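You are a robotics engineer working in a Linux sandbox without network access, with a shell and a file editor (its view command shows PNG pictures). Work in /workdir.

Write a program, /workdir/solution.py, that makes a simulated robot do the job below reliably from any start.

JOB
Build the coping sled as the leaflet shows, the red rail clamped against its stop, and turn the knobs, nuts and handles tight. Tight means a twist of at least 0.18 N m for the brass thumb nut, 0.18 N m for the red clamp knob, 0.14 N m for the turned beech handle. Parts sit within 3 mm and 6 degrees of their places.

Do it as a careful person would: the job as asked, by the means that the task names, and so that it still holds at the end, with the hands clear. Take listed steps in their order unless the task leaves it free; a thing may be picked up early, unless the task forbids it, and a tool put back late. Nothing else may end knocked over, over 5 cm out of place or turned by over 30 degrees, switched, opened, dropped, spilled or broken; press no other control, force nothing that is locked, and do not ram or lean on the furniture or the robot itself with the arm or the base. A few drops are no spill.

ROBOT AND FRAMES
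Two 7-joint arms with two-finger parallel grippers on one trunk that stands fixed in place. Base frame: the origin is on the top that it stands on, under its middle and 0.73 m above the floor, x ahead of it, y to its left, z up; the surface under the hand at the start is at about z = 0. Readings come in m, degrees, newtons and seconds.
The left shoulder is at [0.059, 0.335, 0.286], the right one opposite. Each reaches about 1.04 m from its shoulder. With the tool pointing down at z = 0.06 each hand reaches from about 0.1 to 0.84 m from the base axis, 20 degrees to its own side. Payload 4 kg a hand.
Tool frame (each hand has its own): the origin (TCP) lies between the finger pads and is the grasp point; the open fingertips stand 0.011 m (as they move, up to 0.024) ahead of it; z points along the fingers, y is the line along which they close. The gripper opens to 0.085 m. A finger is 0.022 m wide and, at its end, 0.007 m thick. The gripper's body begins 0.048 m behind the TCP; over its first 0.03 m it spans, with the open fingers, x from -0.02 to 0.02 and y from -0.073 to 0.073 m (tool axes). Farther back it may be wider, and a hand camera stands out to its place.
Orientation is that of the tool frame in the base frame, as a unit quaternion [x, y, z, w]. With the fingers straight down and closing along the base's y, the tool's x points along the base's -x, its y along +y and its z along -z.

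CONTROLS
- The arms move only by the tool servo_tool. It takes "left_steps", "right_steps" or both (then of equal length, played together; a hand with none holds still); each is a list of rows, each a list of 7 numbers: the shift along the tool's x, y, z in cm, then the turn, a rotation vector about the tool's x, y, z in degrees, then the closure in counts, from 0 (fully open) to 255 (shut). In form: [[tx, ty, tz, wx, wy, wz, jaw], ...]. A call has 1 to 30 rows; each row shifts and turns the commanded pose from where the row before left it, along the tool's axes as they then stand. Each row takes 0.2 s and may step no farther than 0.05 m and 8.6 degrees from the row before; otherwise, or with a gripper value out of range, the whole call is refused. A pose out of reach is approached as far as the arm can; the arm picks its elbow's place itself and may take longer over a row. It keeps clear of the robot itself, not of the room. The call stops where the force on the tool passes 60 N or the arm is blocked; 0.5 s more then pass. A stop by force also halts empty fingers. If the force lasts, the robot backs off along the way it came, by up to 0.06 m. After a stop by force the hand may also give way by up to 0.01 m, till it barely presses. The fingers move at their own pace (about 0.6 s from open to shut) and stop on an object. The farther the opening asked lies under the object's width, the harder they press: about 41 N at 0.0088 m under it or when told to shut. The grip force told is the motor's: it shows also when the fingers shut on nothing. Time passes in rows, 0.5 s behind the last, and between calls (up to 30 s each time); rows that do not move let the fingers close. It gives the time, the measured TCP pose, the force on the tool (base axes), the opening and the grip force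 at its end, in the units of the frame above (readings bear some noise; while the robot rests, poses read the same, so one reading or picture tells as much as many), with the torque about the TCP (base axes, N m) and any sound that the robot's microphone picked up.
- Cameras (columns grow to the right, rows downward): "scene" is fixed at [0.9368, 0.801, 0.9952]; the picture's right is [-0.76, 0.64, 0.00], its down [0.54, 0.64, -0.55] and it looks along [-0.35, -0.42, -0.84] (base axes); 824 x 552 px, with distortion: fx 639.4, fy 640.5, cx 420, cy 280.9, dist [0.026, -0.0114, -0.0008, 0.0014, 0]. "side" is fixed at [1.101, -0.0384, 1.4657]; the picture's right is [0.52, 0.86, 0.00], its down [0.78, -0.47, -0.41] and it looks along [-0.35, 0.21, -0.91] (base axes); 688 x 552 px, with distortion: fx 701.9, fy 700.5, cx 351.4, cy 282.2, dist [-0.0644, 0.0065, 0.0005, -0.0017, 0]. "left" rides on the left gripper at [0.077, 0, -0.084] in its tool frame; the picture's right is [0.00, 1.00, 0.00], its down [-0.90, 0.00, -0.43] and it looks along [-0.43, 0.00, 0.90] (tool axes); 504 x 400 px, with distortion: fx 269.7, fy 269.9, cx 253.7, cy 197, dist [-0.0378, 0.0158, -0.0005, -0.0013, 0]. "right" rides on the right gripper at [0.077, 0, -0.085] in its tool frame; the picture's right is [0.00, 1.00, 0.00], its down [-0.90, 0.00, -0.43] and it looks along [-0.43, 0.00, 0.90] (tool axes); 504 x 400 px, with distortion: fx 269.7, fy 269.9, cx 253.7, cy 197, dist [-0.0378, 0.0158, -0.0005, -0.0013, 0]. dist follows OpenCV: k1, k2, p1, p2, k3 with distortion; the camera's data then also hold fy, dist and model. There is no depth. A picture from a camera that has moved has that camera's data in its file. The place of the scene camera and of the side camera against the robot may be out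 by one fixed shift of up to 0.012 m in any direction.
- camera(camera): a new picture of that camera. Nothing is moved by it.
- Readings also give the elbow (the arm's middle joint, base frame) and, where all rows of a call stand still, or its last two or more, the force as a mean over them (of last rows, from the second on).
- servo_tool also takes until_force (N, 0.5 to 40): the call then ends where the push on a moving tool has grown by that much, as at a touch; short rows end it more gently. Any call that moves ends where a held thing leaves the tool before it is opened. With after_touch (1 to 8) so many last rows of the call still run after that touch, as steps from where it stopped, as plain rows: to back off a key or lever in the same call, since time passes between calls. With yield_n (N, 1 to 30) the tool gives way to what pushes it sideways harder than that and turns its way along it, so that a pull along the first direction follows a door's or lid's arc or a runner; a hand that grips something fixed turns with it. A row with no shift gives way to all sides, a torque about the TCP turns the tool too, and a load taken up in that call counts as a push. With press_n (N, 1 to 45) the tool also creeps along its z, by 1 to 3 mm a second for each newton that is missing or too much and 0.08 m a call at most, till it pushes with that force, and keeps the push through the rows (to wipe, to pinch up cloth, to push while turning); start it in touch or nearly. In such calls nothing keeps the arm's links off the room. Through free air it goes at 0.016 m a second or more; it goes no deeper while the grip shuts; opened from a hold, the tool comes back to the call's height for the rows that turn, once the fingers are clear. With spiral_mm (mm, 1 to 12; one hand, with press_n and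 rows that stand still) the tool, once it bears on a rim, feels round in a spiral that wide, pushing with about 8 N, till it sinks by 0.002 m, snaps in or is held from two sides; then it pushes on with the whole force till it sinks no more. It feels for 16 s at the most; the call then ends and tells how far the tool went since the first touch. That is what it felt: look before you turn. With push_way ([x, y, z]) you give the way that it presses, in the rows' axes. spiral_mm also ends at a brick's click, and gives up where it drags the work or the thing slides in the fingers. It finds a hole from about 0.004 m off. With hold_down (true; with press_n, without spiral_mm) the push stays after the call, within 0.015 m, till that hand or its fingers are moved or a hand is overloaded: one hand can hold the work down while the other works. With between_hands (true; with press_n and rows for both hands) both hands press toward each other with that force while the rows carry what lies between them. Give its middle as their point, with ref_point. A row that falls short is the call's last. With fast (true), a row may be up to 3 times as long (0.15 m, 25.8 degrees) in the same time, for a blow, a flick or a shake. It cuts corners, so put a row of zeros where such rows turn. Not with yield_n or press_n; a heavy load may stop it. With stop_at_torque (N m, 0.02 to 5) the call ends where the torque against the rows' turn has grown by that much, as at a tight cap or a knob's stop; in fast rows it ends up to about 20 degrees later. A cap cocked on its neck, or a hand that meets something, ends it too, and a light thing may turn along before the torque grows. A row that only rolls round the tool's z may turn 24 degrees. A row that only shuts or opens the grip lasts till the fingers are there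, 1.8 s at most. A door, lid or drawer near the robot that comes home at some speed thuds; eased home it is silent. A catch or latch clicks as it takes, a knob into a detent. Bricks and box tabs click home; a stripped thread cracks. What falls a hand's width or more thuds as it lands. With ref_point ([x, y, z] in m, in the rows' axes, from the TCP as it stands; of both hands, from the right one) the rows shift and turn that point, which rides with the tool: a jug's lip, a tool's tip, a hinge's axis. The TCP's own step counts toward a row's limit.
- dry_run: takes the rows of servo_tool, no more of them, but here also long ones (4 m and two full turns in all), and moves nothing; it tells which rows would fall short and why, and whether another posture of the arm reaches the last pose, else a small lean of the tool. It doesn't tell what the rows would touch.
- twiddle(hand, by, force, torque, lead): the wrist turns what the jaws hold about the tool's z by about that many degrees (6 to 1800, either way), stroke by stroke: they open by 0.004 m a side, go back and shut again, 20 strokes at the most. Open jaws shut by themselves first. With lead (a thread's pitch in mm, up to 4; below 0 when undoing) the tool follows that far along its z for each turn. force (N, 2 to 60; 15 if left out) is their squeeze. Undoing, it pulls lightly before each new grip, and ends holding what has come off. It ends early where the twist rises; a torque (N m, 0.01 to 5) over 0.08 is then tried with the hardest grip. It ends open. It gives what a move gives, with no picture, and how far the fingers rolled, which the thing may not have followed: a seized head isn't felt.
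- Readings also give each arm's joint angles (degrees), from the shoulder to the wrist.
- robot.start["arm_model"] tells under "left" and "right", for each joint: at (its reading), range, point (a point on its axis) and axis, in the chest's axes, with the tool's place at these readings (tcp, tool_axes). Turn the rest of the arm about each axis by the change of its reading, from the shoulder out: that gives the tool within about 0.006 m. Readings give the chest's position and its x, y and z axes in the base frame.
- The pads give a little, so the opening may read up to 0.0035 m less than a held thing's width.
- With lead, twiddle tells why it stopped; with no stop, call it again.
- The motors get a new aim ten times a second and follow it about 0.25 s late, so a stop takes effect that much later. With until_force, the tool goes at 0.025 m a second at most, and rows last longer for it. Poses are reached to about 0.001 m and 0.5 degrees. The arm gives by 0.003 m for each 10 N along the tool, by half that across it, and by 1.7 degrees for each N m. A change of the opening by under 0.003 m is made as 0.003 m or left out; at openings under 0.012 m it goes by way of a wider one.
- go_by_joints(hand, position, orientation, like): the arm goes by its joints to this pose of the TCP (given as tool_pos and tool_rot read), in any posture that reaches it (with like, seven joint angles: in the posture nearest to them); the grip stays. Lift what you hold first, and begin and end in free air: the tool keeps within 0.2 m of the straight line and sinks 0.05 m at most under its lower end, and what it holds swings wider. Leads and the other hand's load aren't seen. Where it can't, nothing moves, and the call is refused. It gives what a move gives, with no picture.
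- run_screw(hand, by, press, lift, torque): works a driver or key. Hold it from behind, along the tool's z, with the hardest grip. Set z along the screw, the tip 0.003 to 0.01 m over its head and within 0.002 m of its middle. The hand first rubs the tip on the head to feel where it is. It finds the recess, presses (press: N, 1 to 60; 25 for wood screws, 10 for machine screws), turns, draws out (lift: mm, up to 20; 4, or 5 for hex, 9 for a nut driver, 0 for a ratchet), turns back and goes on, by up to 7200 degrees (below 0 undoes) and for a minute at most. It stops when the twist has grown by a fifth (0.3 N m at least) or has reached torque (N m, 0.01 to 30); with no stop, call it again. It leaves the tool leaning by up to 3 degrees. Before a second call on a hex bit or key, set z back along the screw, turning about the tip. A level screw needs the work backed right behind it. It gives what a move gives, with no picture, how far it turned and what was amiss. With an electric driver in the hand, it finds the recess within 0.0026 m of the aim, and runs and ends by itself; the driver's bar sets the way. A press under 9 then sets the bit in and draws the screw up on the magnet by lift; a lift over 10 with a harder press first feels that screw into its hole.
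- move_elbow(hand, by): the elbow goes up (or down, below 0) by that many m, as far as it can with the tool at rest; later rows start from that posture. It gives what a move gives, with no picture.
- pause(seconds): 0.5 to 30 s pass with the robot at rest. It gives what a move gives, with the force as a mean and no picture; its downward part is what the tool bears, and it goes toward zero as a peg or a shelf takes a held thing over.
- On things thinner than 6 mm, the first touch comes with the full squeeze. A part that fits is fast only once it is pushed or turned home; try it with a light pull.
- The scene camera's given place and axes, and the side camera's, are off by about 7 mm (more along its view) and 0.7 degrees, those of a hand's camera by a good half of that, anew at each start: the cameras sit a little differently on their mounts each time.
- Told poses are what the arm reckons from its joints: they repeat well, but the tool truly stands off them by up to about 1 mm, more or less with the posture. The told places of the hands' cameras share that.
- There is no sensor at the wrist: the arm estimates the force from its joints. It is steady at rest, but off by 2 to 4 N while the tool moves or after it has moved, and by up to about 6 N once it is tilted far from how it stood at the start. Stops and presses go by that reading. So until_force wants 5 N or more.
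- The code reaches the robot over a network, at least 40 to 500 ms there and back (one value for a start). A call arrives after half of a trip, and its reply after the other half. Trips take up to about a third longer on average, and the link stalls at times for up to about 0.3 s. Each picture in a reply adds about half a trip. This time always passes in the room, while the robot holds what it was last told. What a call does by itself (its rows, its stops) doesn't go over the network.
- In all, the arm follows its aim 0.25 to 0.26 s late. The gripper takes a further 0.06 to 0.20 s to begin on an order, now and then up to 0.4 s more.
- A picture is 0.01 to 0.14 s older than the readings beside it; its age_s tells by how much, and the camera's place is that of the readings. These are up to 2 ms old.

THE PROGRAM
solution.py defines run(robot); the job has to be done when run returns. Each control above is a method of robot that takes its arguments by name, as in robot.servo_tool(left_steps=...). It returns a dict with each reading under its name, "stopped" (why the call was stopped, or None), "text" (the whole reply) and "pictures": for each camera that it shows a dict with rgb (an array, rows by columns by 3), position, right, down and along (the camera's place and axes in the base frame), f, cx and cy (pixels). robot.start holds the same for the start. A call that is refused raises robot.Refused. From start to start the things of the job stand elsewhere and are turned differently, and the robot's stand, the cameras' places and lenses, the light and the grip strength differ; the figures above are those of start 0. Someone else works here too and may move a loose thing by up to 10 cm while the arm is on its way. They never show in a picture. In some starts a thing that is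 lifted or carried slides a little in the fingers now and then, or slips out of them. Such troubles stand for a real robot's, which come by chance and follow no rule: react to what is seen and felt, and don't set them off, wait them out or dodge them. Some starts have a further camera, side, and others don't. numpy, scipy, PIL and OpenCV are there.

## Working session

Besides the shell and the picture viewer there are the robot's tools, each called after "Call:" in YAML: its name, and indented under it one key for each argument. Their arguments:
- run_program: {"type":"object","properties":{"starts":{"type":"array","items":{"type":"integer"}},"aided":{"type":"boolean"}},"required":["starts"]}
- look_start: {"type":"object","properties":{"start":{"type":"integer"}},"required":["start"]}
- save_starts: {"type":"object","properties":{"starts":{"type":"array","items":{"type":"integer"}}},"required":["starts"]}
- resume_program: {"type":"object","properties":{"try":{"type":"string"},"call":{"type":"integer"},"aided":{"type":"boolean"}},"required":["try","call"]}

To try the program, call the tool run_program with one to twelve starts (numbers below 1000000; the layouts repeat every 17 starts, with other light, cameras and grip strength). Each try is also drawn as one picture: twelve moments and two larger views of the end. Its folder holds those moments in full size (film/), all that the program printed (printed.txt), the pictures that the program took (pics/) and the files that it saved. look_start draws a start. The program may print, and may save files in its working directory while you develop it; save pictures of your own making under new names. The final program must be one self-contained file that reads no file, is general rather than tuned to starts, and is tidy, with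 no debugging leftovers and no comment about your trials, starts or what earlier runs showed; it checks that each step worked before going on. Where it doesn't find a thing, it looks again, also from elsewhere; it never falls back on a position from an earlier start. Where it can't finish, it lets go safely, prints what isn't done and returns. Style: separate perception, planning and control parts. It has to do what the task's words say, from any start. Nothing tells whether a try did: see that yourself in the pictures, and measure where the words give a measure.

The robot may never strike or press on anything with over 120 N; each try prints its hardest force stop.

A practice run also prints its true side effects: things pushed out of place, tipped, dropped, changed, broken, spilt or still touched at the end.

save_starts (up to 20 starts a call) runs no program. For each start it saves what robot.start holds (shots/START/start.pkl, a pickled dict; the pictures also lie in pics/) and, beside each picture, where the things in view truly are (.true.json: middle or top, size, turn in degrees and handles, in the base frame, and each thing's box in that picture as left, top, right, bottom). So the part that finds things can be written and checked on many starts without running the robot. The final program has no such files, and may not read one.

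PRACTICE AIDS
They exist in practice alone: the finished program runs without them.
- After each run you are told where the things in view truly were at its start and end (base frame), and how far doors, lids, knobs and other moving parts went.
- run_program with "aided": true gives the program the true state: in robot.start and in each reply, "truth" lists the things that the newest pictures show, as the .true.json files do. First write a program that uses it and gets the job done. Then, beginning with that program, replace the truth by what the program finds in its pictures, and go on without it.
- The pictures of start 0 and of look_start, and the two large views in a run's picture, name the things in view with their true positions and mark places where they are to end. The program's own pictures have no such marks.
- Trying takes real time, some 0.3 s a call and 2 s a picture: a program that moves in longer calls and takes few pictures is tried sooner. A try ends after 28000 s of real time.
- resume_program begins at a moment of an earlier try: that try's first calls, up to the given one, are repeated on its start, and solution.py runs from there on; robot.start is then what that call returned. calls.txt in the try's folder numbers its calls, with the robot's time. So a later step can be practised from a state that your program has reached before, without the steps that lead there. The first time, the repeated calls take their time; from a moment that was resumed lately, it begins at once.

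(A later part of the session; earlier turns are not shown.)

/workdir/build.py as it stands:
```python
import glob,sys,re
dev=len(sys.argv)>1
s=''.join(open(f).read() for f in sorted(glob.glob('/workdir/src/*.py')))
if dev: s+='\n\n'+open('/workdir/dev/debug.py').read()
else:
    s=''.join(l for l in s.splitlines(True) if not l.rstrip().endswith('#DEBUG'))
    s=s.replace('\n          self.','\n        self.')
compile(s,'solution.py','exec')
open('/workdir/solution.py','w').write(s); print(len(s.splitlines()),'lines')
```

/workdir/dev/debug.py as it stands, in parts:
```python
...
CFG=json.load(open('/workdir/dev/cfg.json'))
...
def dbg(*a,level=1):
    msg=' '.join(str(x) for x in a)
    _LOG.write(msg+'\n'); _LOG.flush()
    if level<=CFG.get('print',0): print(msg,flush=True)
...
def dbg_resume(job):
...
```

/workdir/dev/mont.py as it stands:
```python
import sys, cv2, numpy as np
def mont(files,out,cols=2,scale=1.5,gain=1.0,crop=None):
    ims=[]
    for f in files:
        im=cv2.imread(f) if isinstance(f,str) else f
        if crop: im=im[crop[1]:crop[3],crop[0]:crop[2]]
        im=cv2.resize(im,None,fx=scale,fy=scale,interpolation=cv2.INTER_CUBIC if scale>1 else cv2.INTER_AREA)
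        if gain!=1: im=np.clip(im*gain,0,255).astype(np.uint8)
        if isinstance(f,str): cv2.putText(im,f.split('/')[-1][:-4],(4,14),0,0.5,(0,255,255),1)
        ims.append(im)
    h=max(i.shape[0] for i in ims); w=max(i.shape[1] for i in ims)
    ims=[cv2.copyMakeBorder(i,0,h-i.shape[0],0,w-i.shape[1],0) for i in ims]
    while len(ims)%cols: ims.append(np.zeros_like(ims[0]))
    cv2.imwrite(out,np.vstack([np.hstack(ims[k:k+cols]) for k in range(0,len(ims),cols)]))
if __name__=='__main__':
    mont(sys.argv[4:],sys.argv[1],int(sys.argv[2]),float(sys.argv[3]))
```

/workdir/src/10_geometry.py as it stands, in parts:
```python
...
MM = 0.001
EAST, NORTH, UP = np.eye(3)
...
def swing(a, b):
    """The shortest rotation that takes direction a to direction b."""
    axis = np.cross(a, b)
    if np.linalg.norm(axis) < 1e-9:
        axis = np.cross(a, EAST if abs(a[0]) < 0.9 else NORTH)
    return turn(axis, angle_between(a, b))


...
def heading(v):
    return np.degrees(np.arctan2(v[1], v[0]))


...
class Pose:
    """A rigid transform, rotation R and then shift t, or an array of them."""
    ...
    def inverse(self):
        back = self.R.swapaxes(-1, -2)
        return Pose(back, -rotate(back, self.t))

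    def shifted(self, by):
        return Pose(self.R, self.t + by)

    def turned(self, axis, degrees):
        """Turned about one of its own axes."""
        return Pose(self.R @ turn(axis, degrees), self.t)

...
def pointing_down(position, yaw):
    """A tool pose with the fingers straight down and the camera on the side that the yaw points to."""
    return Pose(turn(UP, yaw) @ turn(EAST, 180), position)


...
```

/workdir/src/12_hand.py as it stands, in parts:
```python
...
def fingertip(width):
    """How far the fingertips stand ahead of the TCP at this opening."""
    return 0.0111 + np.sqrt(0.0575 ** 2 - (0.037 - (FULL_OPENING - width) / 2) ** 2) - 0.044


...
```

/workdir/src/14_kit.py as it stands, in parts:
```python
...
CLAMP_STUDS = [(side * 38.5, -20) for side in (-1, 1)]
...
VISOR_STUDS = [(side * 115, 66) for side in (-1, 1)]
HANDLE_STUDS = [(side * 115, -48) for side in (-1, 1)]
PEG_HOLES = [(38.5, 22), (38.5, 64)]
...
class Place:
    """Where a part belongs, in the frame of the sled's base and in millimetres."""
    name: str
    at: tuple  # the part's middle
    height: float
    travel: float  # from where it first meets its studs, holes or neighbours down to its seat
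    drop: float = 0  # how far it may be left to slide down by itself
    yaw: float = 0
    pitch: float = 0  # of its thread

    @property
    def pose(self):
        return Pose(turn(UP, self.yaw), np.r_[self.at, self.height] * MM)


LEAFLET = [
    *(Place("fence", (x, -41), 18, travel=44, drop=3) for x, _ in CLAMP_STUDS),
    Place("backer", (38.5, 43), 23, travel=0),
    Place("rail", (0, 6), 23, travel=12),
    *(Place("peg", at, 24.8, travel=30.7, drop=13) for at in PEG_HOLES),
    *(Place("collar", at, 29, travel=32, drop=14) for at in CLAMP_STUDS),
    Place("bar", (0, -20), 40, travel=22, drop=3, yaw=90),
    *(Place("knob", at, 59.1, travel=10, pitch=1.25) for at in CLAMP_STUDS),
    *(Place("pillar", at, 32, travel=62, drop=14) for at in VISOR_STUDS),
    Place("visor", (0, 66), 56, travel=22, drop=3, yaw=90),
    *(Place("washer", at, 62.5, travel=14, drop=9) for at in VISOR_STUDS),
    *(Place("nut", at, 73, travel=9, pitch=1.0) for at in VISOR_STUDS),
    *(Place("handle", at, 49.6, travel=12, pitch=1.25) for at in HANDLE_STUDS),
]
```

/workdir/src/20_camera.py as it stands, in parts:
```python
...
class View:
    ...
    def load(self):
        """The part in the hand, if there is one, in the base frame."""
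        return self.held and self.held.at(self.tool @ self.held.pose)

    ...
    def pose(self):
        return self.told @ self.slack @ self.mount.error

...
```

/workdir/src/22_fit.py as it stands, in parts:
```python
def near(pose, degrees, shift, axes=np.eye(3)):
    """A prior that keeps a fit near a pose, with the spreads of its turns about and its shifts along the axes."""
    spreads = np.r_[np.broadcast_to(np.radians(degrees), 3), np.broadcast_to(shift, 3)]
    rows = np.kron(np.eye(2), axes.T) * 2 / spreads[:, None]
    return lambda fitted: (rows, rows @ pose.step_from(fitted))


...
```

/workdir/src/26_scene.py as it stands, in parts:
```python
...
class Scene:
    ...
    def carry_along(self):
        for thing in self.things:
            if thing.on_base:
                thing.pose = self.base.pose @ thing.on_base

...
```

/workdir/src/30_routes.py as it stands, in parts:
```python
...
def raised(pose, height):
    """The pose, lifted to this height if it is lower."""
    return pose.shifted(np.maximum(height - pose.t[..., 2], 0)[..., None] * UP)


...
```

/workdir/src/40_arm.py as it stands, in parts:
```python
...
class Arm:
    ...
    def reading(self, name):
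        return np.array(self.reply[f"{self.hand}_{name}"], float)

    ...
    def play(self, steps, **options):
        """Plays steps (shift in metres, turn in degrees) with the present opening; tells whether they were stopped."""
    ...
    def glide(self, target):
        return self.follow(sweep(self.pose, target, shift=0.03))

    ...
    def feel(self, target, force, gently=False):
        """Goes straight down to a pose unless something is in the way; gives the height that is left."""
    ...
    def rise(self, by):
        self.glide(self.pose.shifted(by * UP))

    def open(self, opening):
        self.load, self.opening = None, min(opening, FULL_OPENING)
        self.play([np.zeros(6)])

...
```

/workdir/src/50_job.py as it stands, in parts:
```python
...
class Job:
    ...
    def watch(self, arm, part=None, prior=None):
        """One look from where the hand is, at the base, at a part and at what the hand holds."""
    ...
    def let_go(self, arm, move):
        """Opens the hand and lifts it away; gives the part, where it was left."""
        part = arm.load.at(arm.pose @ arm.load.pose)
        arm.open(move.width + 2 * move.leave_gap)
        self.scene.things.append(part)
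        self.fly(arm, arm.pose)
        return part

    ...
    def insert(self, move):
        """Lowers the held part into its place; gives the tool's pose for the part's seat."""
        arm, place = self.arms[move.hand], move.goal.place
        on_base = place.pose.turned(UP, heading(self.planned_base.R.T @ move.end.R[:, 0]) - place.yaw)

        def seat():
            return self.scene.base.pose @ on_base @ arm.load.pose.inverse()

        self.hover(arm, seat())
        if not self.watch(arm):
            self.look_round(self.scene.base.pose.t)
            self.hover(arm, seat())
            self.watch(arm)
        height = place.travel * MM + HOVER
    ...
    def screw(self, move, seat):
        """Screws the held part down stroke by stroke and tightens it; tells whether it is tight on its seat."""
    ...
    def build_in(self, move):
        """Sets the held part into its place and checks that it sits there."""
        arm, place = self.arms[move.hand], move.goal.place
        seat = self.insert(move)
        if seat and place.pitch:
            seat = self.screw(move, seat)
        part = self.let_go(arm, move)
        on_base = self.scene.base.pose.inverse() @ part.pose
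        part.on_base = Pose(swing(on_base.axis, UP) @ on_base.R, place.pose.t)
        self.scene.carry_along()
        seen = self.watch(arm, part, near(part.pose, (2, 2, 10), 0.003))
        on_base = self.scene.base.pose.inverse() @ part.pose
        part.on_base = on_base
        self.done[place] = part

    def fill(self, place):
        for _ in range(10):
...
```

Call:
run_program:
  starts: [0,2]

```text
start 0: the program ran to its end; ended at 291 s after 174 calls; force stops 0; side effects: none; picture: runs/011_start0/film.png
truly, at the start (base frame, m): sled base middle [0.565, 0.226, 0.037], turned 176.0 degrees; amber visor middle [0.563, -0.251, 0.023], turned -174.0 degrees; red trial rail middle [0.491, -0.182, 0.02], turned 96.0 degrees; pine backer block middle [0.64, -0.154, 0.02], turned -88.0 degrees; clamp bar middle [0.514, 0.393, 0.015], turned 16.0 degrees; walnut fence block middle [0.656, -0.012, 0.014], turned 167.0 degrees; yellow locking peg middle [0.451, -0.077, 0.032], turned -86.0 degrees; black collar middle [0.687, 0.384, 0.014], turned 89.0 degrees; visor pillar middle [0.424, 0.548, 0.029], turned -170.0 degrees; nylon washer middle [0.688, 0.444, 0.02], turned 89.0 degrees; walnut fence block middle [0.541, -0.088, 0.015], turned 96.0 degrees; yellow locking peg middle [0.55, -0.041, 0.031], turned 175.0 degrees; black collar middle [0.426, 0.392, 0.014], turned 80.0 degrees; visor pillar middle [0.707, 0.629, 0.008], turned 1.0 degrees; nylon washer middle [0.628, 0.445, 0.02], turned 89.0 degrees; brass thumb nut middle [0.627, 0.482, 0.017], turned -5.0 degrees
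truly, at the end (base frame, m): sled base middle [0.565, 0.226, 0.037], turned 176.0 degrees; amber visor middle [0.563, -0.251, 0.023], turned -174.0 degrees; red trial rail middle [0.565, 0.219, 0.024], turned -3.0 degrees; pine backer block middle [0.523, 0.185, 0.024], turned -3.0 degrees; clamp bar middle [0.514, 0.393, 0.015], turned 16.0 degrees; walnut fence block middle [0.606, 0.264, 0.019], turned 177.0 degrees; yellow locking peg middle [0.522, 0.165, 0.027], turned -61.0 degrees; black collar middle [0.687, 0.384, 0.014], turned 89.0 degrees; visor pillar middle [0.424, 0.548, 0.029], turned -170.0 degrees; nylon washer middle [0.688, 0.444, 0.02], turned 89.0 degrees; walnut fence block middle [0.528, 0.269, 0.019], turned 176.0 degrees; yellow locking peg middle [0.525, 0.206, 0.027], turned -166.0 degrees; black collar middle [0.426, 0.392, 0.014], turned 80.0 degrees; visor pillar middle [0.707, 0.629, 0.008], turned 1.0 degrees; nylon washer middle [0.628, 0.445, 0.02], turned 89.0 degrees; brass thumb nut middle [0.627, 0.482, 0.017], turned -5.0 degrees

start 2: the program ran to its end; ended at 284 s after 175 calls; force stops 0; side effects: none; picture: runs/011_start2/film.png
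truly, at the start (base frame, m): sled base middle [0.547, 0.17, 0.037], turned 172.0 degrees; amber visor middle [0.547, -0.238, 0.023], turned 177.0 degrees; red trial rail middle [0.487, -0.158, 0.02], turned 87.0 degrees; pine backer block middle [0.693, -0.137, 0.02], turned 116.0 degrees; clamp bar middle [0.443, 0.365, 0.015], turned 5.0 degrees; walnut fence block middle [0.689, -0.043, 0.015], turned -4.0 degrees; yellow locking peg middle [0.486, -0.084, 0.031], turned -34.0 degrees; black collar middle [0.6, 0.375, 0.014], turned -48.0 degrees; visor pillar middle [0.558, 0.411, 0.029], turned -172.0 degrees; nylon washer middle [0.663, 0.455, 0.02], turned 92.0 degrees; walnut fence block middle [0.409, -0.046, 0.015], turned 172.0 degrees; yellow locking peg middle [0.601, -0.119, 0.031], turned 91.0 degrees; black collar middle [0.715, 0.451, 0.005], turned 3.0 degrees; visor pillar middle [0.554, 0.521, 0.029], turned -107.0 degrees; nylon washer middle [0.603, 0.453, 0.02], turned 92.0 degrees; brass thumb nut middle [0.661, 0.515, 0.017], turned 92.0 degrees
truly, at the end (base frame, m): sled base middle [0.547, 0.17, 0.037], turned 172.0 degrees; amber visor middle [0.547, -0.238, 0.023], turned 177.0 degrees; red trial rail middle [0.547, 0.164, 0.024], turned -8.0 degrees; pine backer block middle [0.503, 0.133, 0.024], turned 172.0 degrees; clamp bar middle [0.443, 0.365, 0.015], turned 5.0 degrees; walnut fence block middle [0.514, 0.217, 0.019], turned -8.0 degrees; yellow locking peg middle [0.506, 0.154, 0.027], turned -17.0 degrees; black collar middle [0.6, 0.375, 0.014], turned -48.0 degrees; visor pillar middle [0.558, 0.411, 0.029], turned -172.0 degrees; nylon washer middle [0.663, 0.455, 0.02], turned 92.0 degrees; walnut fence block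 middle [0.591, 0.206, 0.019], turned 172.0 degrees; yellow locking peg middle [0.5, 0.112, 0.027], turned 124.0 degrees; black collar middle [0.715, 0.451, 0.005], turned 3.0 degrees; visor pillar middle [0.554, 0.521, 0.029], turned -107.0 degrees; nylon washer middle [0.603, 0.453, 0.02], turned 92.0 degrees; brass thumb nut middle [0.661, 0.515, 0.017], turned 92.0 degrees
```

```bash
cd /workdir; cat runs/011_start0/log.txt | cut -c1-200
```

```text
   fly left rows 20 z 0.348 miss 0.7 0.1 j [72. -2. 74.  6.]
   fly right rows 12 z 0.268 miss 0.5 0.2 j [ 82. -12.  68.  64.]
   fly right rows 5 z 0.210 miss 0.6 0.2 j [ 47. -15.  84.  69.]
   fly right rows 12 z 0.210 miss 0.4 0.3 j [ 64. -28.  80.  -5.]
   fly right rows 5 z 0.210 miss 0.6 0.2 j [ 95. -21.  65.  -8.]
   fly right rows 12 z 0.210 miss 0.6 0.4 j [ 98.  -9.  61. -98.]
   fly right rows 5 z 0.211 miss 0.8 0.2 j [ 66. -15.  75. -93.]
   fly right rows 11 z 0.240 miss 1.1 0.1 j [90. -3. 67.  3.]
   fly left rows 9 z 0.239 miss 0.8 0.2 j [ 84. -10.  67. -47.]
   fly left rows 5 z 0.210 miss 1.8 0.1 j [ 42. -13.  86. -58.]
   fly left rows 12 z 0.210 miss 1.3 0.3 j [48.  1. 83. 18.]
   fly left rows 6 z 0.211 miss 1.1 0.3 j [92.  1. 62. 24.]
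   fly left rows 12 z 0.210 miss 1.2 0.2 j [98. 12. 61. 94.]
   fly left rows 5 z 0.210 miss 0.8 0.2 j [61. 16. 77. 91.]
   fly left rows 8 z 0.210 miss 0.8 0.3 j [78. 15. 69. 58.]
   fly left rows 12 z 0.210 miss 0.3 0.2 j [ 70.   1.  72. -15.]
   fly left rows 12 z 0.210 miss 0.9 0.3 j [ 85. -12.  66. -90.]
STEP 0 fence clock 49.3 real 96 cpu 40
  t=49 move fence [ 0.657 -0.011  0.014] tilt 10 sc 0.79 left c0.7 tilts 10/0 w40 gaps 8/4 drop 0 -> place
   fly left rows 25 z 0.211 miss 2.5 0.5 j [50. 17. 68. 69.]
   w001 base 0.70 [ 0.1  0.6 -0. ] [-0.  0. -0.] slack [0.1 1.1 0.8] | fence 0.79 [ 0.2  0.3 -0. ] [ 0.2 -0.8 -0.1]
   gripped w 40.0/39.9 F 40.5 off [-0.   0.3 -0.5]
   fly left rows 8 z 0.124 miss 0.8 0.2 j [79. 20. 60. 73.]
   w002 base 0.68 [-0.1 -0.   0. ] [ 0.  0. -0.] slack [-0.1  1.1  0.4] | held 0.75 [ 0.1  0.1 -0. ] [-0.   0.   0.1]
   w003 base 0.67 [ 0.3 -0.2  0. ] [-0.  -0.  -0.1] slack [0.1 1.2 0.1] | held 0.73 [ 0.  0. -0.] [-0.   0.1  0. ]
   aim miss [ 0.07 -0.3 ] [-0.25  0.22 -0.31]
   in: above 0.8 (depth -1.0 travel 44) side [0.4 0.5] F [ 0.1 -0.2  4.1]
   fly left rows 2 z 0.114 miss 0.3 0.0 j [79. 20. 60. 73.]
   w004 base 0.70 [-0.4  0.3 -0. ] [-0.  0.  0.] slack [-0.2  1.1  0.3] | fence 0.57 [-0.5  0.3 -0. ] [-0.  0.  0.]
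STEP 1 fence clock 114.4 real 158 cpu 43
  t=114 move fence [ 0.541 -0.087  0.014] tilt 0 sc 0.82 left c0.8 tilts 0/0 w40 gaps 8/4 drop 0 -> place
   fly left rows 14 z 0.114 miss 0.9 0.3 j [ 61.  -2.  68. -48.]
   w005 base 0.70 [ 0.  0. -0.] [-0. -0. -0.] slack [-0.1  1.   0.2] | fence 0.76 [-0.3 -0.3 -0. ] [-0.1 -0.2 -0.2]
   gripped w 40.0/39.9 F 40.6 off [-0.3  0.2 -0.1]
   fly left rows 11 z 0.120 miss 0.5 0.2 j [ 97. -16.  51. -82.]
   w006 base 0.70 [ 0.2 -2.   0. ] [ 0.  -0.   0.1] slack [-0.1 -0.5 -0.1] | held 0.68 [-0.2 -0.  -0.1] [-0.   0.1 -0. ]
   w007 base 0.66 [ 0.1 -0.   0. ] [-0. -0. -0.] slack [-0. -0.  0.] | held 0.67 [ 0.   0.2 -0.1] [0.  0.2 0.1]
   aim miss [0.4  0.37] [-0.33  0.25 -0.04]
   in: above 0.3 (depth -1.0 travel 44) side [ 0.3 -0. ] F [-0.5 -0.3  3.4]
   fly left rows 2 z 0.114 miss 1.1 0.0 j [ 97. -17.  51. -81.]
   w008 base 0.69 [ 0.1 -0.  -0. ] [ 0.  0. -0.] slack [-0.1 -0.3  0.2] | fence 0.61 [ 0.1 -0.  -0. ] [ 0.  0. -0.]
STEP 2 backer clock 148.3 real 209 cpu 44
  t=148 move backer [ 0.641 -0.153  0.019] tilt 0 sc 0.88 right c0.3 tilts 15/15 w36 gaps 8/4 drop 0 -> place
   fly left rows 11 z 0.240 miss 1.5 0.3 j [72. -8. 75. 11.]
   fly right rows 9 z 0.240 miss 1.2 0.3 j [ 86.   3.  39. -18.]
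   w009 base 0.69 [0. 0. 0.] [-0.  0.  0.] slack [-0.2  0.3  0.1] | backer 0.82 [-0.5 -0.2 -0. ] [-0.1  0.3  0. ]
   gripped w 36.1/36.1 F 40.5 off [-0.8 -0.5  0.4]
   fly right rows 12 z 0.125 miss 2.0 0.4 j [57. 12. 58. 35.]
   w010 base 0.63 [0.1 0.9 0. ] [-0.  -0.   0.1] slack [-0.1 -0.1 -0.4] | held 0.67 [-0.  -0.1 -0.2] [-0.  -0.2  0.2]
   w011 base 0.47 [-0.5 -0.8 -0. ] [-0.  0.  0.] slack [-0.1 -0.2 -0. ] | held 0.65 [ 0.  -0.  -0.1] [-0.  -0.   0.1]
   aim miss [-0.65 -0.41] [-0.    0.12  0.3 ]
   in: above 0.7 (depth -1.0 travel 0) side [ 0.1 -0.3] F [-1.2 -1.   2. ]
   fly right rows 2 z 0.116 miss 0.8 0.0 j [58. 12. 57. 36.]
   w012 base 0.62 [0.4 0.8 0. ] [-0. -0.  0.] slack [-0.1 -0.4 -0.3] | backer 0.65 [0.4 0.8 0. ] [-0. -0.  0.]
STEP 3 rail clock 183.5 real 255 cpu 45
  t=184 move rail [ 0.491 -0.181  0.019] tilt 0 sc 0.85 left c1.3 tilts 0/0 w36 gaps 8/4 drop 0 -> place
   fly right rows 16 z 0.240 miss 1.9 0.3 j [90. -2. 67.  2.]
   fly left rows 20 z 0.239 miss 2.1 0.1 j [ 53.   0.  71. -59.]
   w013 base 0.62 [ 0.  0. -0.] [0. 0. 0.] slack [-0.5  1.5 -0. ] | rail 0.81 [-0.8 -0.2  0. ] [ 0.  -0.1 -0.1]
   gripped w 36.1/36.1 F 40.6 off [ 0.6 -0.2  0. ]
   fly left rows 14 z 0.131 miss 1.2 0.2 j [87. 21. 57. 69.]
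   w014 base 0.64 [0.1 1.  0. ] [ 0.  -0.  -0.1] slack [-0.1  1.4  0. ] | held 0.76 [-0.2 -0.1 -0.2] [-0.  -0.5 -0.2]
   w015 base 0.56 [ 0.  -0.4  0. ] [0.  0.  0.1] slack [-0.2  1.3  0.2] | held 0.71 [-0.1 -0.  -0.1] [-0.   0.1 -0. ]
   aim miss [0.05 0.46] [-0.18 -0.09  0.19]
   in: above 1.1 (depth -1.0 travel 12) side [ 0.9 -0.5] F [0.3 0.2 3.4]
   fly left rows 2 z 0.114 miss 0.6 0.1 j [88. 21. 56. 70.]
   w016 base 0.67 [ 0.1  0.1 -0. ] [ 0.  -0.  -0.1] slack [ 0.1  1.2 -0.1] | rail 0.26 [ 0.1  0.1 -0. ] [ 0.  -0.  -0.1]
STEP 4 peg clock 223.6 real 299 cpu 48
  t=224 move peg [ 0.55 -0.04  0.03] tilt 0 sc 0.70 left c0.2 tilts 0/0 w15 gaps 8/4 drop 2 -> place
   fly left rows 8 z 0.115 miss 0.9 0.1 j [62.  9. 67. -3.]
   w017 base 0.68 [ 0.  0. -0.] [-0.  0. -0.] slack [-0.4  1.2 -0.1] | peg 0.64 [-0.3  0.   0. ] [ 0.5 -0.7  0. ]
   gripped w 16.1/15.4 F 40.8 off [-0.5  1.   0.2]
   fly left rows 7 z 0.149 miss 0.7 0.5 j [92.  4. 55.  1.]
   w018 base 0.62 [-1.3  0.   0. ] [ 0.  -0.   0.1] slack [-0.4  0.9  0.1] | held 0.50 [-0.  0. -0.] [-0.   0.1  0. ]
   w019 base 0.54 [ 0.3 -0.2 -0. ] [0.  0.  0.1] slack [-0.4  0.8  0.2] | held 0.50 [-0.  0. -0.] [ 0.   0.1 -0. ]
   aim miss [-0.77  0.06] [0.1  0.01 0.15]
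   in: above 2.7 (depth 2.3 travel 30.7) side [ 0.2 -0.3] F [2.1 0.2 0.8]
   fly left rows 2 z 0.114 miss 0.8 0.1 j [95.  5. 50. -0.]
   w020 base 0.62 [-0.1 -0.   0. ] [ 0. -0. -0.] slack [-0.7  1.   0.2] | peg 0.51 [-0.1  0.  -0. ] [ 0. -0. -0.]
STEP 5 peg clock 254.7 real 330 cpu 49
  t=255 move peg [ 0.451 -0.076  0.031] tilt 5 sc 0.57 left c0.4 tilts 5/0 w15 gaps 8/4 drop 0 -> place
   fly left rows 8 z 0.117 miss 1.0 0.2 j [70.  8. 66. -4.]
   w021 base 0.62 [ 0.   0.2 -0. ] [-0.   0.  -0.1] slack [-0.   1.1  0.2] | peg 0.49 [ 0.1 -0.   0. ] [ 0.1 -1.1 -0. ]
   gripped w 15.6/15.4 F 40.9 off [ 0.4 -0.   0.3]
   fly left rows 7 z 0.152 miss 1.0 0.3 j [91.  5. 55. -5.]
   w022 base 0.55 [-0.  -0.2  0. ] [0. 0. 0.] slack [-0.5  0.5 -0. ] | held 0.43 [-0.3  0.  -0.1] [-0.   0.2  0. ]
   w023 base 0.49 [-0.1 -0.2 -0. ] [-0.  -0.  -0.1] slack [-0.6  0.8  0.2] | held 0.48 [0.1 0.1 0. ] [-0.  -0.1  0. ]
   aim miss [-0.43  0.46] [-0.27 -0.05 -0.07]
   in: above 1.1 (depth -1.0 travel 30.7) side [0.6 0.2] F [ 1.3 -0.2  5.7]
   fly left rows 2 z 0.114 miss 0.8 0.3 j [93.  5. 51. -5.]
   w024 base 0.54 [ 0.4  0.1 -0. ] [-0.  -0.   0.1] slack [-0.3  0.8 -0. ] | peg 0.49 [ 0.5 -0.  -0. ] [-0.  -0.   0.1]
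   fly left rows 12 z 0.240 miss 2.6 0.5 j [72. -5. 74.  9.]
   fly right rows 2 z 0.240 miss 1.4 0.3 j [90. -2. 67.  2.]
```

View /workdir/runs/011_start0/film.png

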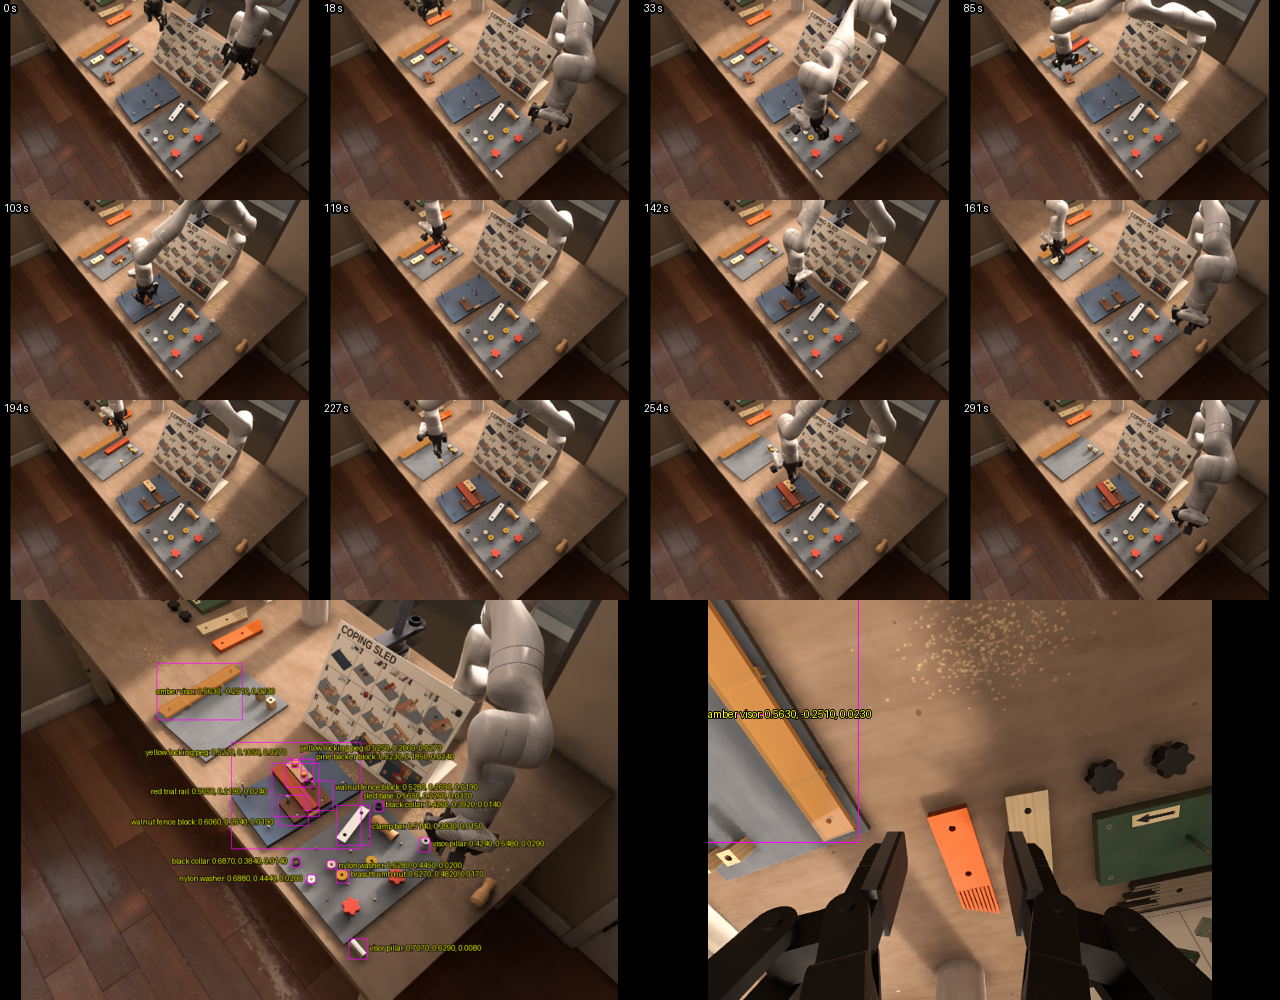

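```bash
cd /workdir; ls runs/011_start0 | head -50; tail -22 runs/011_start0/calls.txt | cut -c1-220; grep -il "click\|sound\|thud" -r runs/011_start0/*.txt; python3 - <<'E'
import pickle
s=pickle.load(open('shots/0/start.pkl','rb')); print(s.keys()); print(s['text'][:600])
E
```

```text
calls.txt
film
film.png
log.txt
pics
printed.txt
solution.py
state00.pkl
state01.pkl
state02.pkl
state03.pkl
state04.pkl
state05.pkl
v001_watch.jpg
v002_watch.jpg
v003_watch.jpg
v004_watch.jpg
v005_watch.jpg
v006_watch.jpg
v007_watch.jpg
v008_watch.jpg
v009_watch.jpg
v010_watch.jpg
v011_watch.jpg
v012_watch.jpg
v013_watch.jpg
v014_watch.jpg
v015_watch.jpg
v016_watch.jpg
v017_watch.jpg
v018_watch.jpg
v019_watch.jpg
v020_watch.jpg
v021_watch.jpg
v022_watch.jpg
v023_watch.jpg
v024_watch.jpg
153 262.5 s servo_tool
154 263.5 s servo_tool
155 264.6 s servo_tool
156 265.6 s servo_tool
157 267.0 s servo_tool
158 268.5 s servo_tool
159 270.5 s servo_tool
160 270.6 s camera
161 271.9 s servo_tool
162 275.1 s servo_tool
163 275.2 s camera
164 276.5 s servo_tool
165 277.5 s servo_tool
166 278.5 s servo_tool
167 280.2 s servo_tool
168 282.2 s servo_tool
169 284.1 s servo_tool
170 285.4 s servo_tool
171 286.4 s servo_tool
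172 286.5 s camera
173 289.9 s servo_tool
174 291.0 s servo_tool
dict_keys(['stopped', 'text', 'clock', 'left_tool_pos', 'left_tool_rot', 'left_contact_force', 'left_torque', 'left_width', 'left_grasp_force', 'left_joint angles', 'left_elbow', 'right_tool_pos', 'right_tool_rot', 'right_contact_force', 'right_torque', 'right_width', 'right_grasp_force', 'right_joint angles', 'right_elbow', 'chest position', 'chest axes', 'pictures', 'arm_model'])
clock: 0.0
left_tool_pos: [0.365, 0.5297, 0.3481]
left_tool_rot: [0.001, 1.0, 0.001, 0.0]
left_contact_force: [0.0, 0.0, 0.0]
left_torque: [0.0, 0.0, 0.0]
left_width: 0.0851
left_grasp_force: 0.2
left_joint angles: [-8.2, 7.3, 29.3, 91.8, -3.5, 81.8, -142.2]
left_elbow: [0.1149, 0.3441, 0.7031]
right_tool_pos: [0.3722, 0.0534, 0.2677]
right_tool_rot: [0.0, 1.0, 0.0, 0.0]
right_contact_force: [0.0, 0.0, 0.0]
right_torque: [0.0, 0.0, 0.0]
right_width: 0.0851
right_grasp_force: 0.1
right_joint angles: [50.5, 27.1, -0.2, 78.4, 0.1, 74.6, 129.2]
right_elbow: [0.1861, -0.1861, 0.6609]
chest position
```

```bash
cd /workdir; python3 dev/mont.py /tmp/m.png 2 0.8 runs/011_start0/v015_watch.jpg runs/011_start0/v016_watch.jpg runs/011_start0/v023_watch.jpg runs/011_start0/v024_watch.jpg
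```

```text
(no output)
```

View /tmp/m.png

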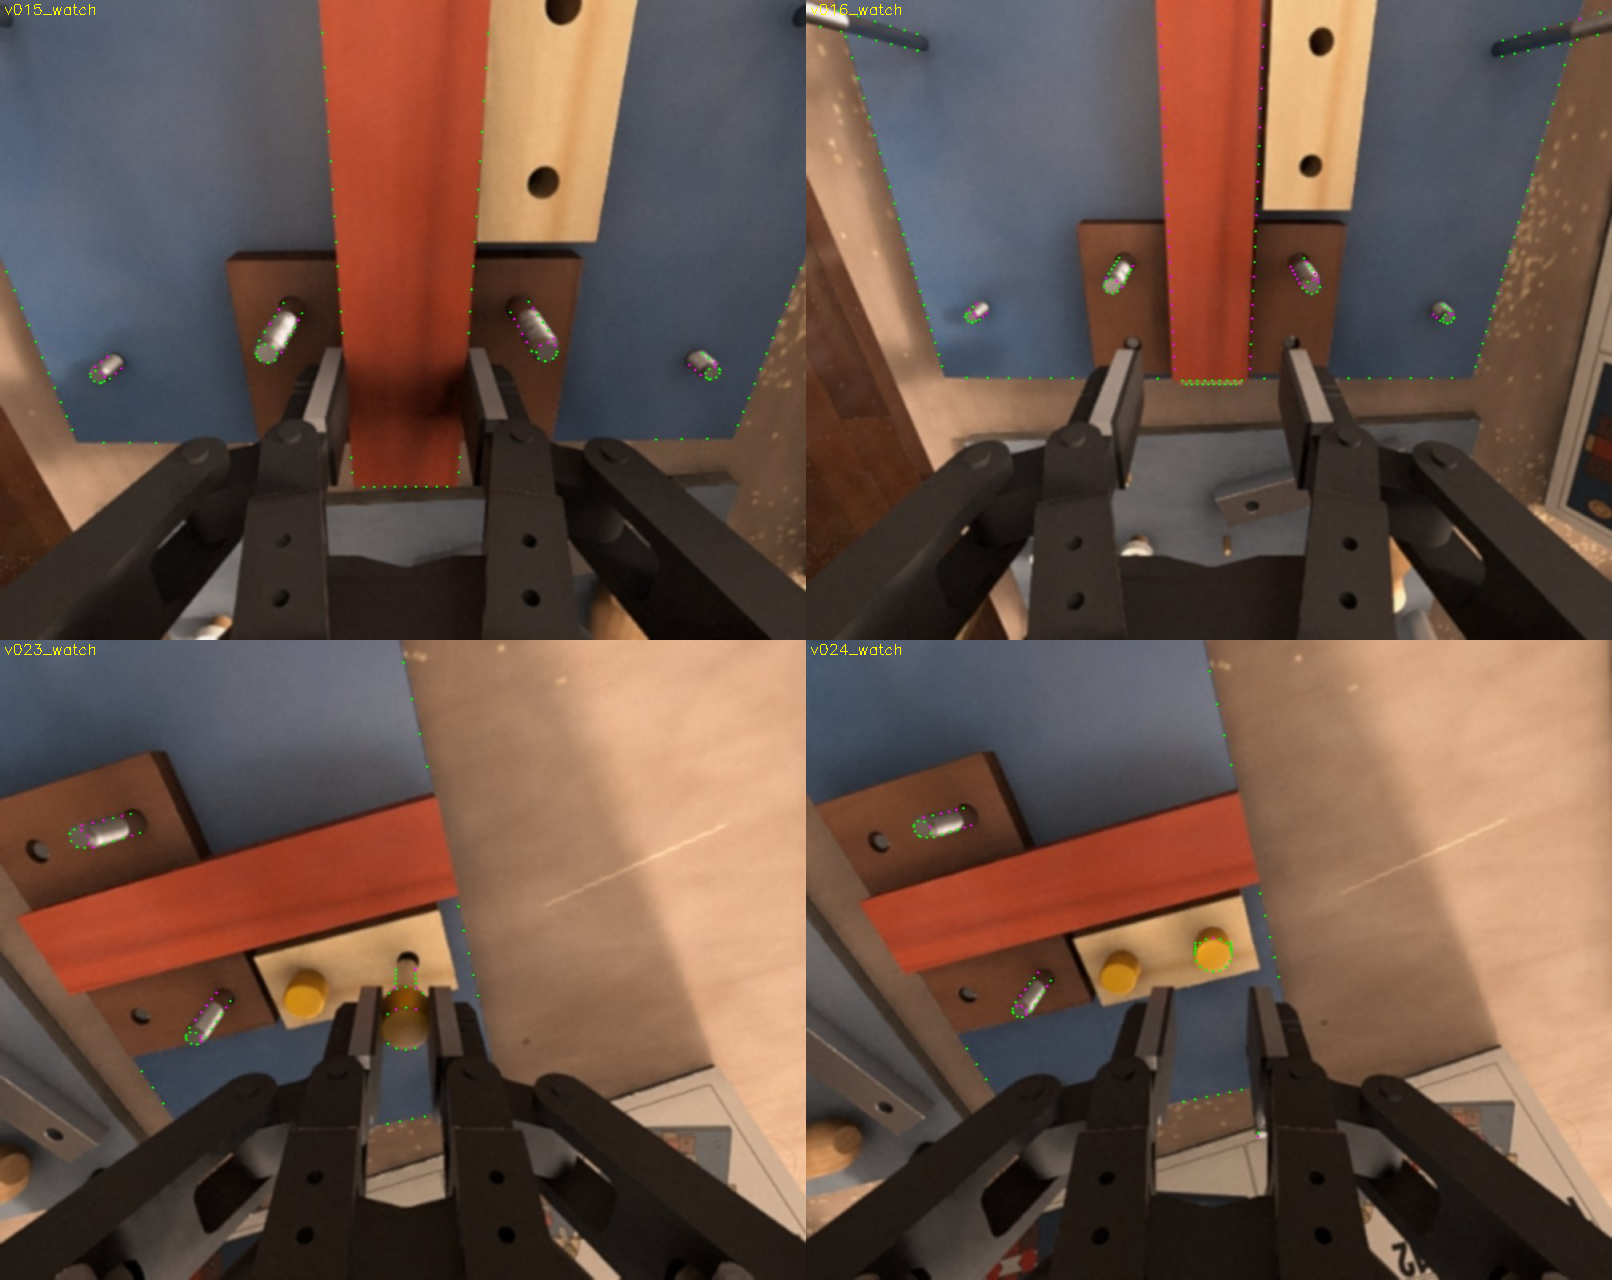

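```bash
cd /workdir; cat >> dev/debug.py <<'E'
_STD=('clock','left_','right_','chest')
class _Spy:
    def __init__(s,r): s._r=r; s.start=r.start; s.Refused=r.Refused
    def __getattr__(s,n):
        f=getattr(s._r,n)
        def g(**k):
            r=f(**k)
            if n!='camera':
                x=[l for l in r['text'].splitlines() if l.strip() and not l.startswith(_STD)]
                x=[l for l in x if not l.startswith('Done')]
                if x: dbg('   >>',' | '.join(x)[:260],level=2)
            return r
        return g
_run=run
def run(robot):
    robot=_Spy(robot)
    if CFG.get('exp'):
        job=Job(robot); dbg_resume(job); g=dict(globals()); g.update(job=job,robot=robot); exec(open(CFG['exp']).read(),g)
    else: _run(robot)
E
cat > dev/e1.py <<'E'
arm=job.arms['left']; arm.opening=0.0
base=job.scene.base.pose
for at in PEG_HOLES[::-1]:
    top=base(np.r_[at,47]*MM)
    tgt=pointing_down(top+UP*(fingertip(0)+0.006),heading(arm.pose.R[:,0]))
    arm.glide(raised(tgt,0.11)); arm.feel(tgt,8)
    arm.feel(tgt.shifted(-0.012*UP),5,gently=True)
    dbg('touch',(arm.pose.t[2]-fingertip(0))*1000,arm.reading('contact_force'),level=0)
    for k in range(5):
        arm.play([(0,0,0.002,0,0,0),np.zeros(6),np.zeros(6)])
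        dbg('press',round((arm.pose.t[2]-fingertip(0))*1000,1),arm.reading('contact_force'),level=0)
    arm.play([(0,0,-0.02,0,0,0),np.zeros(6)])
    arm.feel(tgt.shifted(-0.012*UP),5,gently=True)
    dbg('touch',(arm.pose.t[2]-fingertip(0))*1000,arm.reading('contact_force'),level=0)
    arm.rise(0.03)
for nm,at,h in (('backer',(38.5,43),34),('rail',(0,20),34),('base',(-60,40),12)):
    top=base(np.r_[at,h]*MM)
    if nm=='backer': continue
    tgt=pointing_down(top+UP*(fingertip(0)+0.006),heading(arm.pose.R[:,0]))
    arm.glide(raised(tgt,0.11)); arm.feel(tgt,8)
    arm.feel(tgt.shifted(-0.012*UP),5,gently=True)
    dbg(nm,'touch',(arm.pose.t[2]-fingertip(0))*1000,arm.reading('contact_force'),level=0)
    arm.rise(0.07)
E
echo '{"print":0,"stop":99,"resume":"011_start0","exp":"/workdir/dev/e1.py"}' > dev/cfg.json; python3 build.py dev
```

```text
2046 lines
```

Call:
resume_program:
  try: "011_start0"
  call: 171

```text
start 0: the program ran to its end; ended at 342 s after 36 calls; force stops 0; side effects: none; picture: runs/012_start0/film.png
truly, at the start (base frame, m): sled base middle [0.565, 0.226, 0.037], turned 176.0 degrees; amber visor middle [0.563, -0.251, 0.023], turned -174.0 degrees; red trial rail middle [0.491, -0.182, 0.02], turned 96.0 degrees; pine backer block middle [0.64, -0.154, 0.02], turned -88.0 degrees; clamp bar middle [0.514, 0.393, 0.015], turned 16.0 degrees; walnut fence block middle [0.656, -0.012, 0.014], turned 167.0 degrees; yellow locking peg middle [0.451, -0.077, 0.032], turned -86.0 degrees; black collar middle [0.687, 0.384, 0.014], turned 89.0 degrees; visor pillar middle [0.424, 0.548, 0.029], turned -170.0 degrees; nylon washer middle [0.688, 0.444, 0.02], turned 89.0 degrees; walnut fence block middle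 [0.541, -0.088, 0.015], turned 96.0 degrees; yellow locking peg middle [0.55, -0.041, 0.031], turned 175.0 degrees; black collar middle [0.426, 0.392, 0.014], turned 80.0 degrees; visor pillar middle [0.707, 0.629, 0.008], turned 1.0 degrees; nylon washer middle [0.628, 0.445, 0.02], turned 89.0 degrees; brass thumb nut middle [0.627, 0.482, 0.017], turned -5.0 degrees
truly, at the end (base frame, m): sled base middle [0.565, 0.226, 0.037], turned 176.0 degrees; amber visor middle [0.563, -0.251, 0.023], turned -174.0 degrees; red trial rail middle [0.566, 0.219, 0.024], turned -3.0 degrees; pine backer block middle [0.524, 0.185, 0.024], turned -3.0 degrees; clamp bar middle [0.514, 0.393, 0.015], turned 16.0 degrees; walnut fence block middle [0.606, 0.264, 0.019], turned 177.0 degrees; yellow locking peg middle [0.522, 0.165, 0.027], turned -62.0 degrees; black collar middle [0.687, 0.384, 0.014], turned 89.0 degrees; visor pillar middle [0.424, 0.548, 0.029], turned -170.0 degrees; nylon washer middle [0.688, 0.444, 0.02], turned 89.0 degrees; walnut fence block middle [0.529, 0.269, 0.019], turned 176.0 degrees; yellow locking peg middle [0.525, 0.206, 0.027], turned -166.0 degrees; black collar middle [0.426, 0.392, 0.014], turned 80.0 degrees; visor pillar middle [0.707, 0.629, 0.008], turned 1.0 degrees; nylon washer middle [0.628, 0.445, 0.02], turned 89.0 degrees; brass thumb nut middle [0.627, 0.482, 0.017], turned -5.0 degrees
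resume at 286.4 from state 5 254.7
touch 47.34452131255769 [ 0.8 -0.1  2.4]
press 47.3 [-0.2  0.3  5.8]
press 47.3 [-1.3  0.7  9.6]
press 47.2 [-2.6  1.2 13.5]
press 47.2 [-3.8  1.7 17.3]
press 47.2 [-4.9  2.1 21. ]
touch 47.64354934713269 [0.9 0.1 2. ]
touch 47.68697496947097 [ 0.3 -1.   2.1]
press 47.7 [-0.7 -0.8  5.8]
press 47.7 [-2.  -0.4  9.7]
press 47.7 [-3.2 -0.1 13.6]
press 47.6 [-4.5  0.3 17.5]
press 47.6 [-5.7  0.7 21.4]
touch 47.58735109064574 [-0.3  0.   1.2]
rail touch 34.67519782568603 [ 1.6 -0.4  3.6]
base touch 12.577197318076342 [ 0.9 -0.4  1.2]
```

```bash
cd /workdir; python3 - <<'E'
import re
p='src/14_kit.py'; s=open(p).read()
a=s.index('LEAFLET = [')
s=s[:a]+'''LEAFLET = [
    *(Place("fence", (x, -41), 18.6, travel=43.4, drop=3) for x, _ in CLAMP_STUDS),
    Place("backer", (38.5, 43), 23.6, travel=0),
    Place("rail", (0, 6), 23.6, travel=12, slide=2),
    *(Place("peg", at, 25.9, travel=30.2, drop=13) for at in PEG_HOLES),
    *(Place("collar", at, 29.6, travel=31.4, drop=14) for at in CLAMP_STUDS),
    Place("bar", (0, -20), 40.6, travel=21.4, drop=3, yaw=90),
    *(Place("knob", at, 59.7, travel=9.4, pitch=1.25) for at in CLAMP_STUDS),
    *(Place("pillar", at, 32.6, travel=61.4, drop=14) for at in VISOR_STUDS),
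    Place("visor", (0, 66), 56.6, travel=21.4, drop=3, yaw=90),
    *(Place("washer", at, 63.1, travel=13.4, drop=9) for at in VISOR_STUDS),
    *(Place("nut", at, 73.6, travel=8.4, pitch=1.0) for at in VISOR_STUDS),
    *(Place("handle", at, 50.2, travel=11.4, pitch=1.25) for at in HANDLE_STUDS),
]
'''
s=s.replace('''    pitch: float = 0  # of its thread
''','''    pitch: float = 0  # of its thread
    slide: float = 0  # it is lowered so far short of its stop, along the base's y, and then pushed up to it
''')
open(p,'w').write(s)
p='src/50_job.py'; s=open(p).read()
s=s.replace('''        on_base = place.pose.turned(UP, heading(self.planned_base.R.T @ move.end.R[:, 0]) - place.yaw)
''','''        on_base = place.pose.turned(UP, heading(self.planned_base.R.T @ move.end.R[:, 0]) - place.yaw)
        on_base = on_base.shifted(place.slide * MM * NORTH)
''')
s=s.replace('''        if seat and place.pitch:
            seat = self.screw(move, seat)
        part = self.let_go(arm, move)
        on_base = self.scene.base.pose.inverse() @ part.pose
        part.on_base = Pose(swing(on_base.axis, UP) @ on_base.R, place.pose.t)
        self.scene.carry_along()
        seen = self.watch(arm, part, near(part.pose, (2, 2, 10), 0.003))
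        on_base = self.scene.base.pose.inverse() @ part.pose
        part.on_base = on_base
        self.done[place] = part
''','''        if seat and place.pitch:
            seat = self.screw(move, seat)
        if seat and place.slide:
            arm.glide(seat.shifted(0.0005 * UP - (place.slide + 1.2) * MM * self.scene.base.pose.R[:, 1]))
        part = self.let_go(arm, move)
        on_base = self.scene.base.pose.inverse() @ part.pose
        part.pose = self.scene.base.pose @ Pose(swing(on_base.axis, UP) @ on_base.R, place.pose.t)
        seen = self.watch(arm, part, near(part.pose, (2, 2, 10), 0.003))
        part.on_base = self.scene.base.pose.inverse() @ part.pose
        dbg(f'   placed {part.name} ok={bool(seat)} seen {seen} {part.score:.2f} off {((part.on_base.t-place.pose.t)*1000).round(1)} tilt {part.pose.tilt:.1f} yaw {(heading(part.on_base.R[:,0])-place.yaw+90)%180-90:.1f}')  #DEBUG
        self.done[place] = part
''')
open(p,'w').write(s)
E
echo '{"print":0,"stop":99}' > dev/cfg.json; python3 build.py dev
```

```text
2049 lines
```

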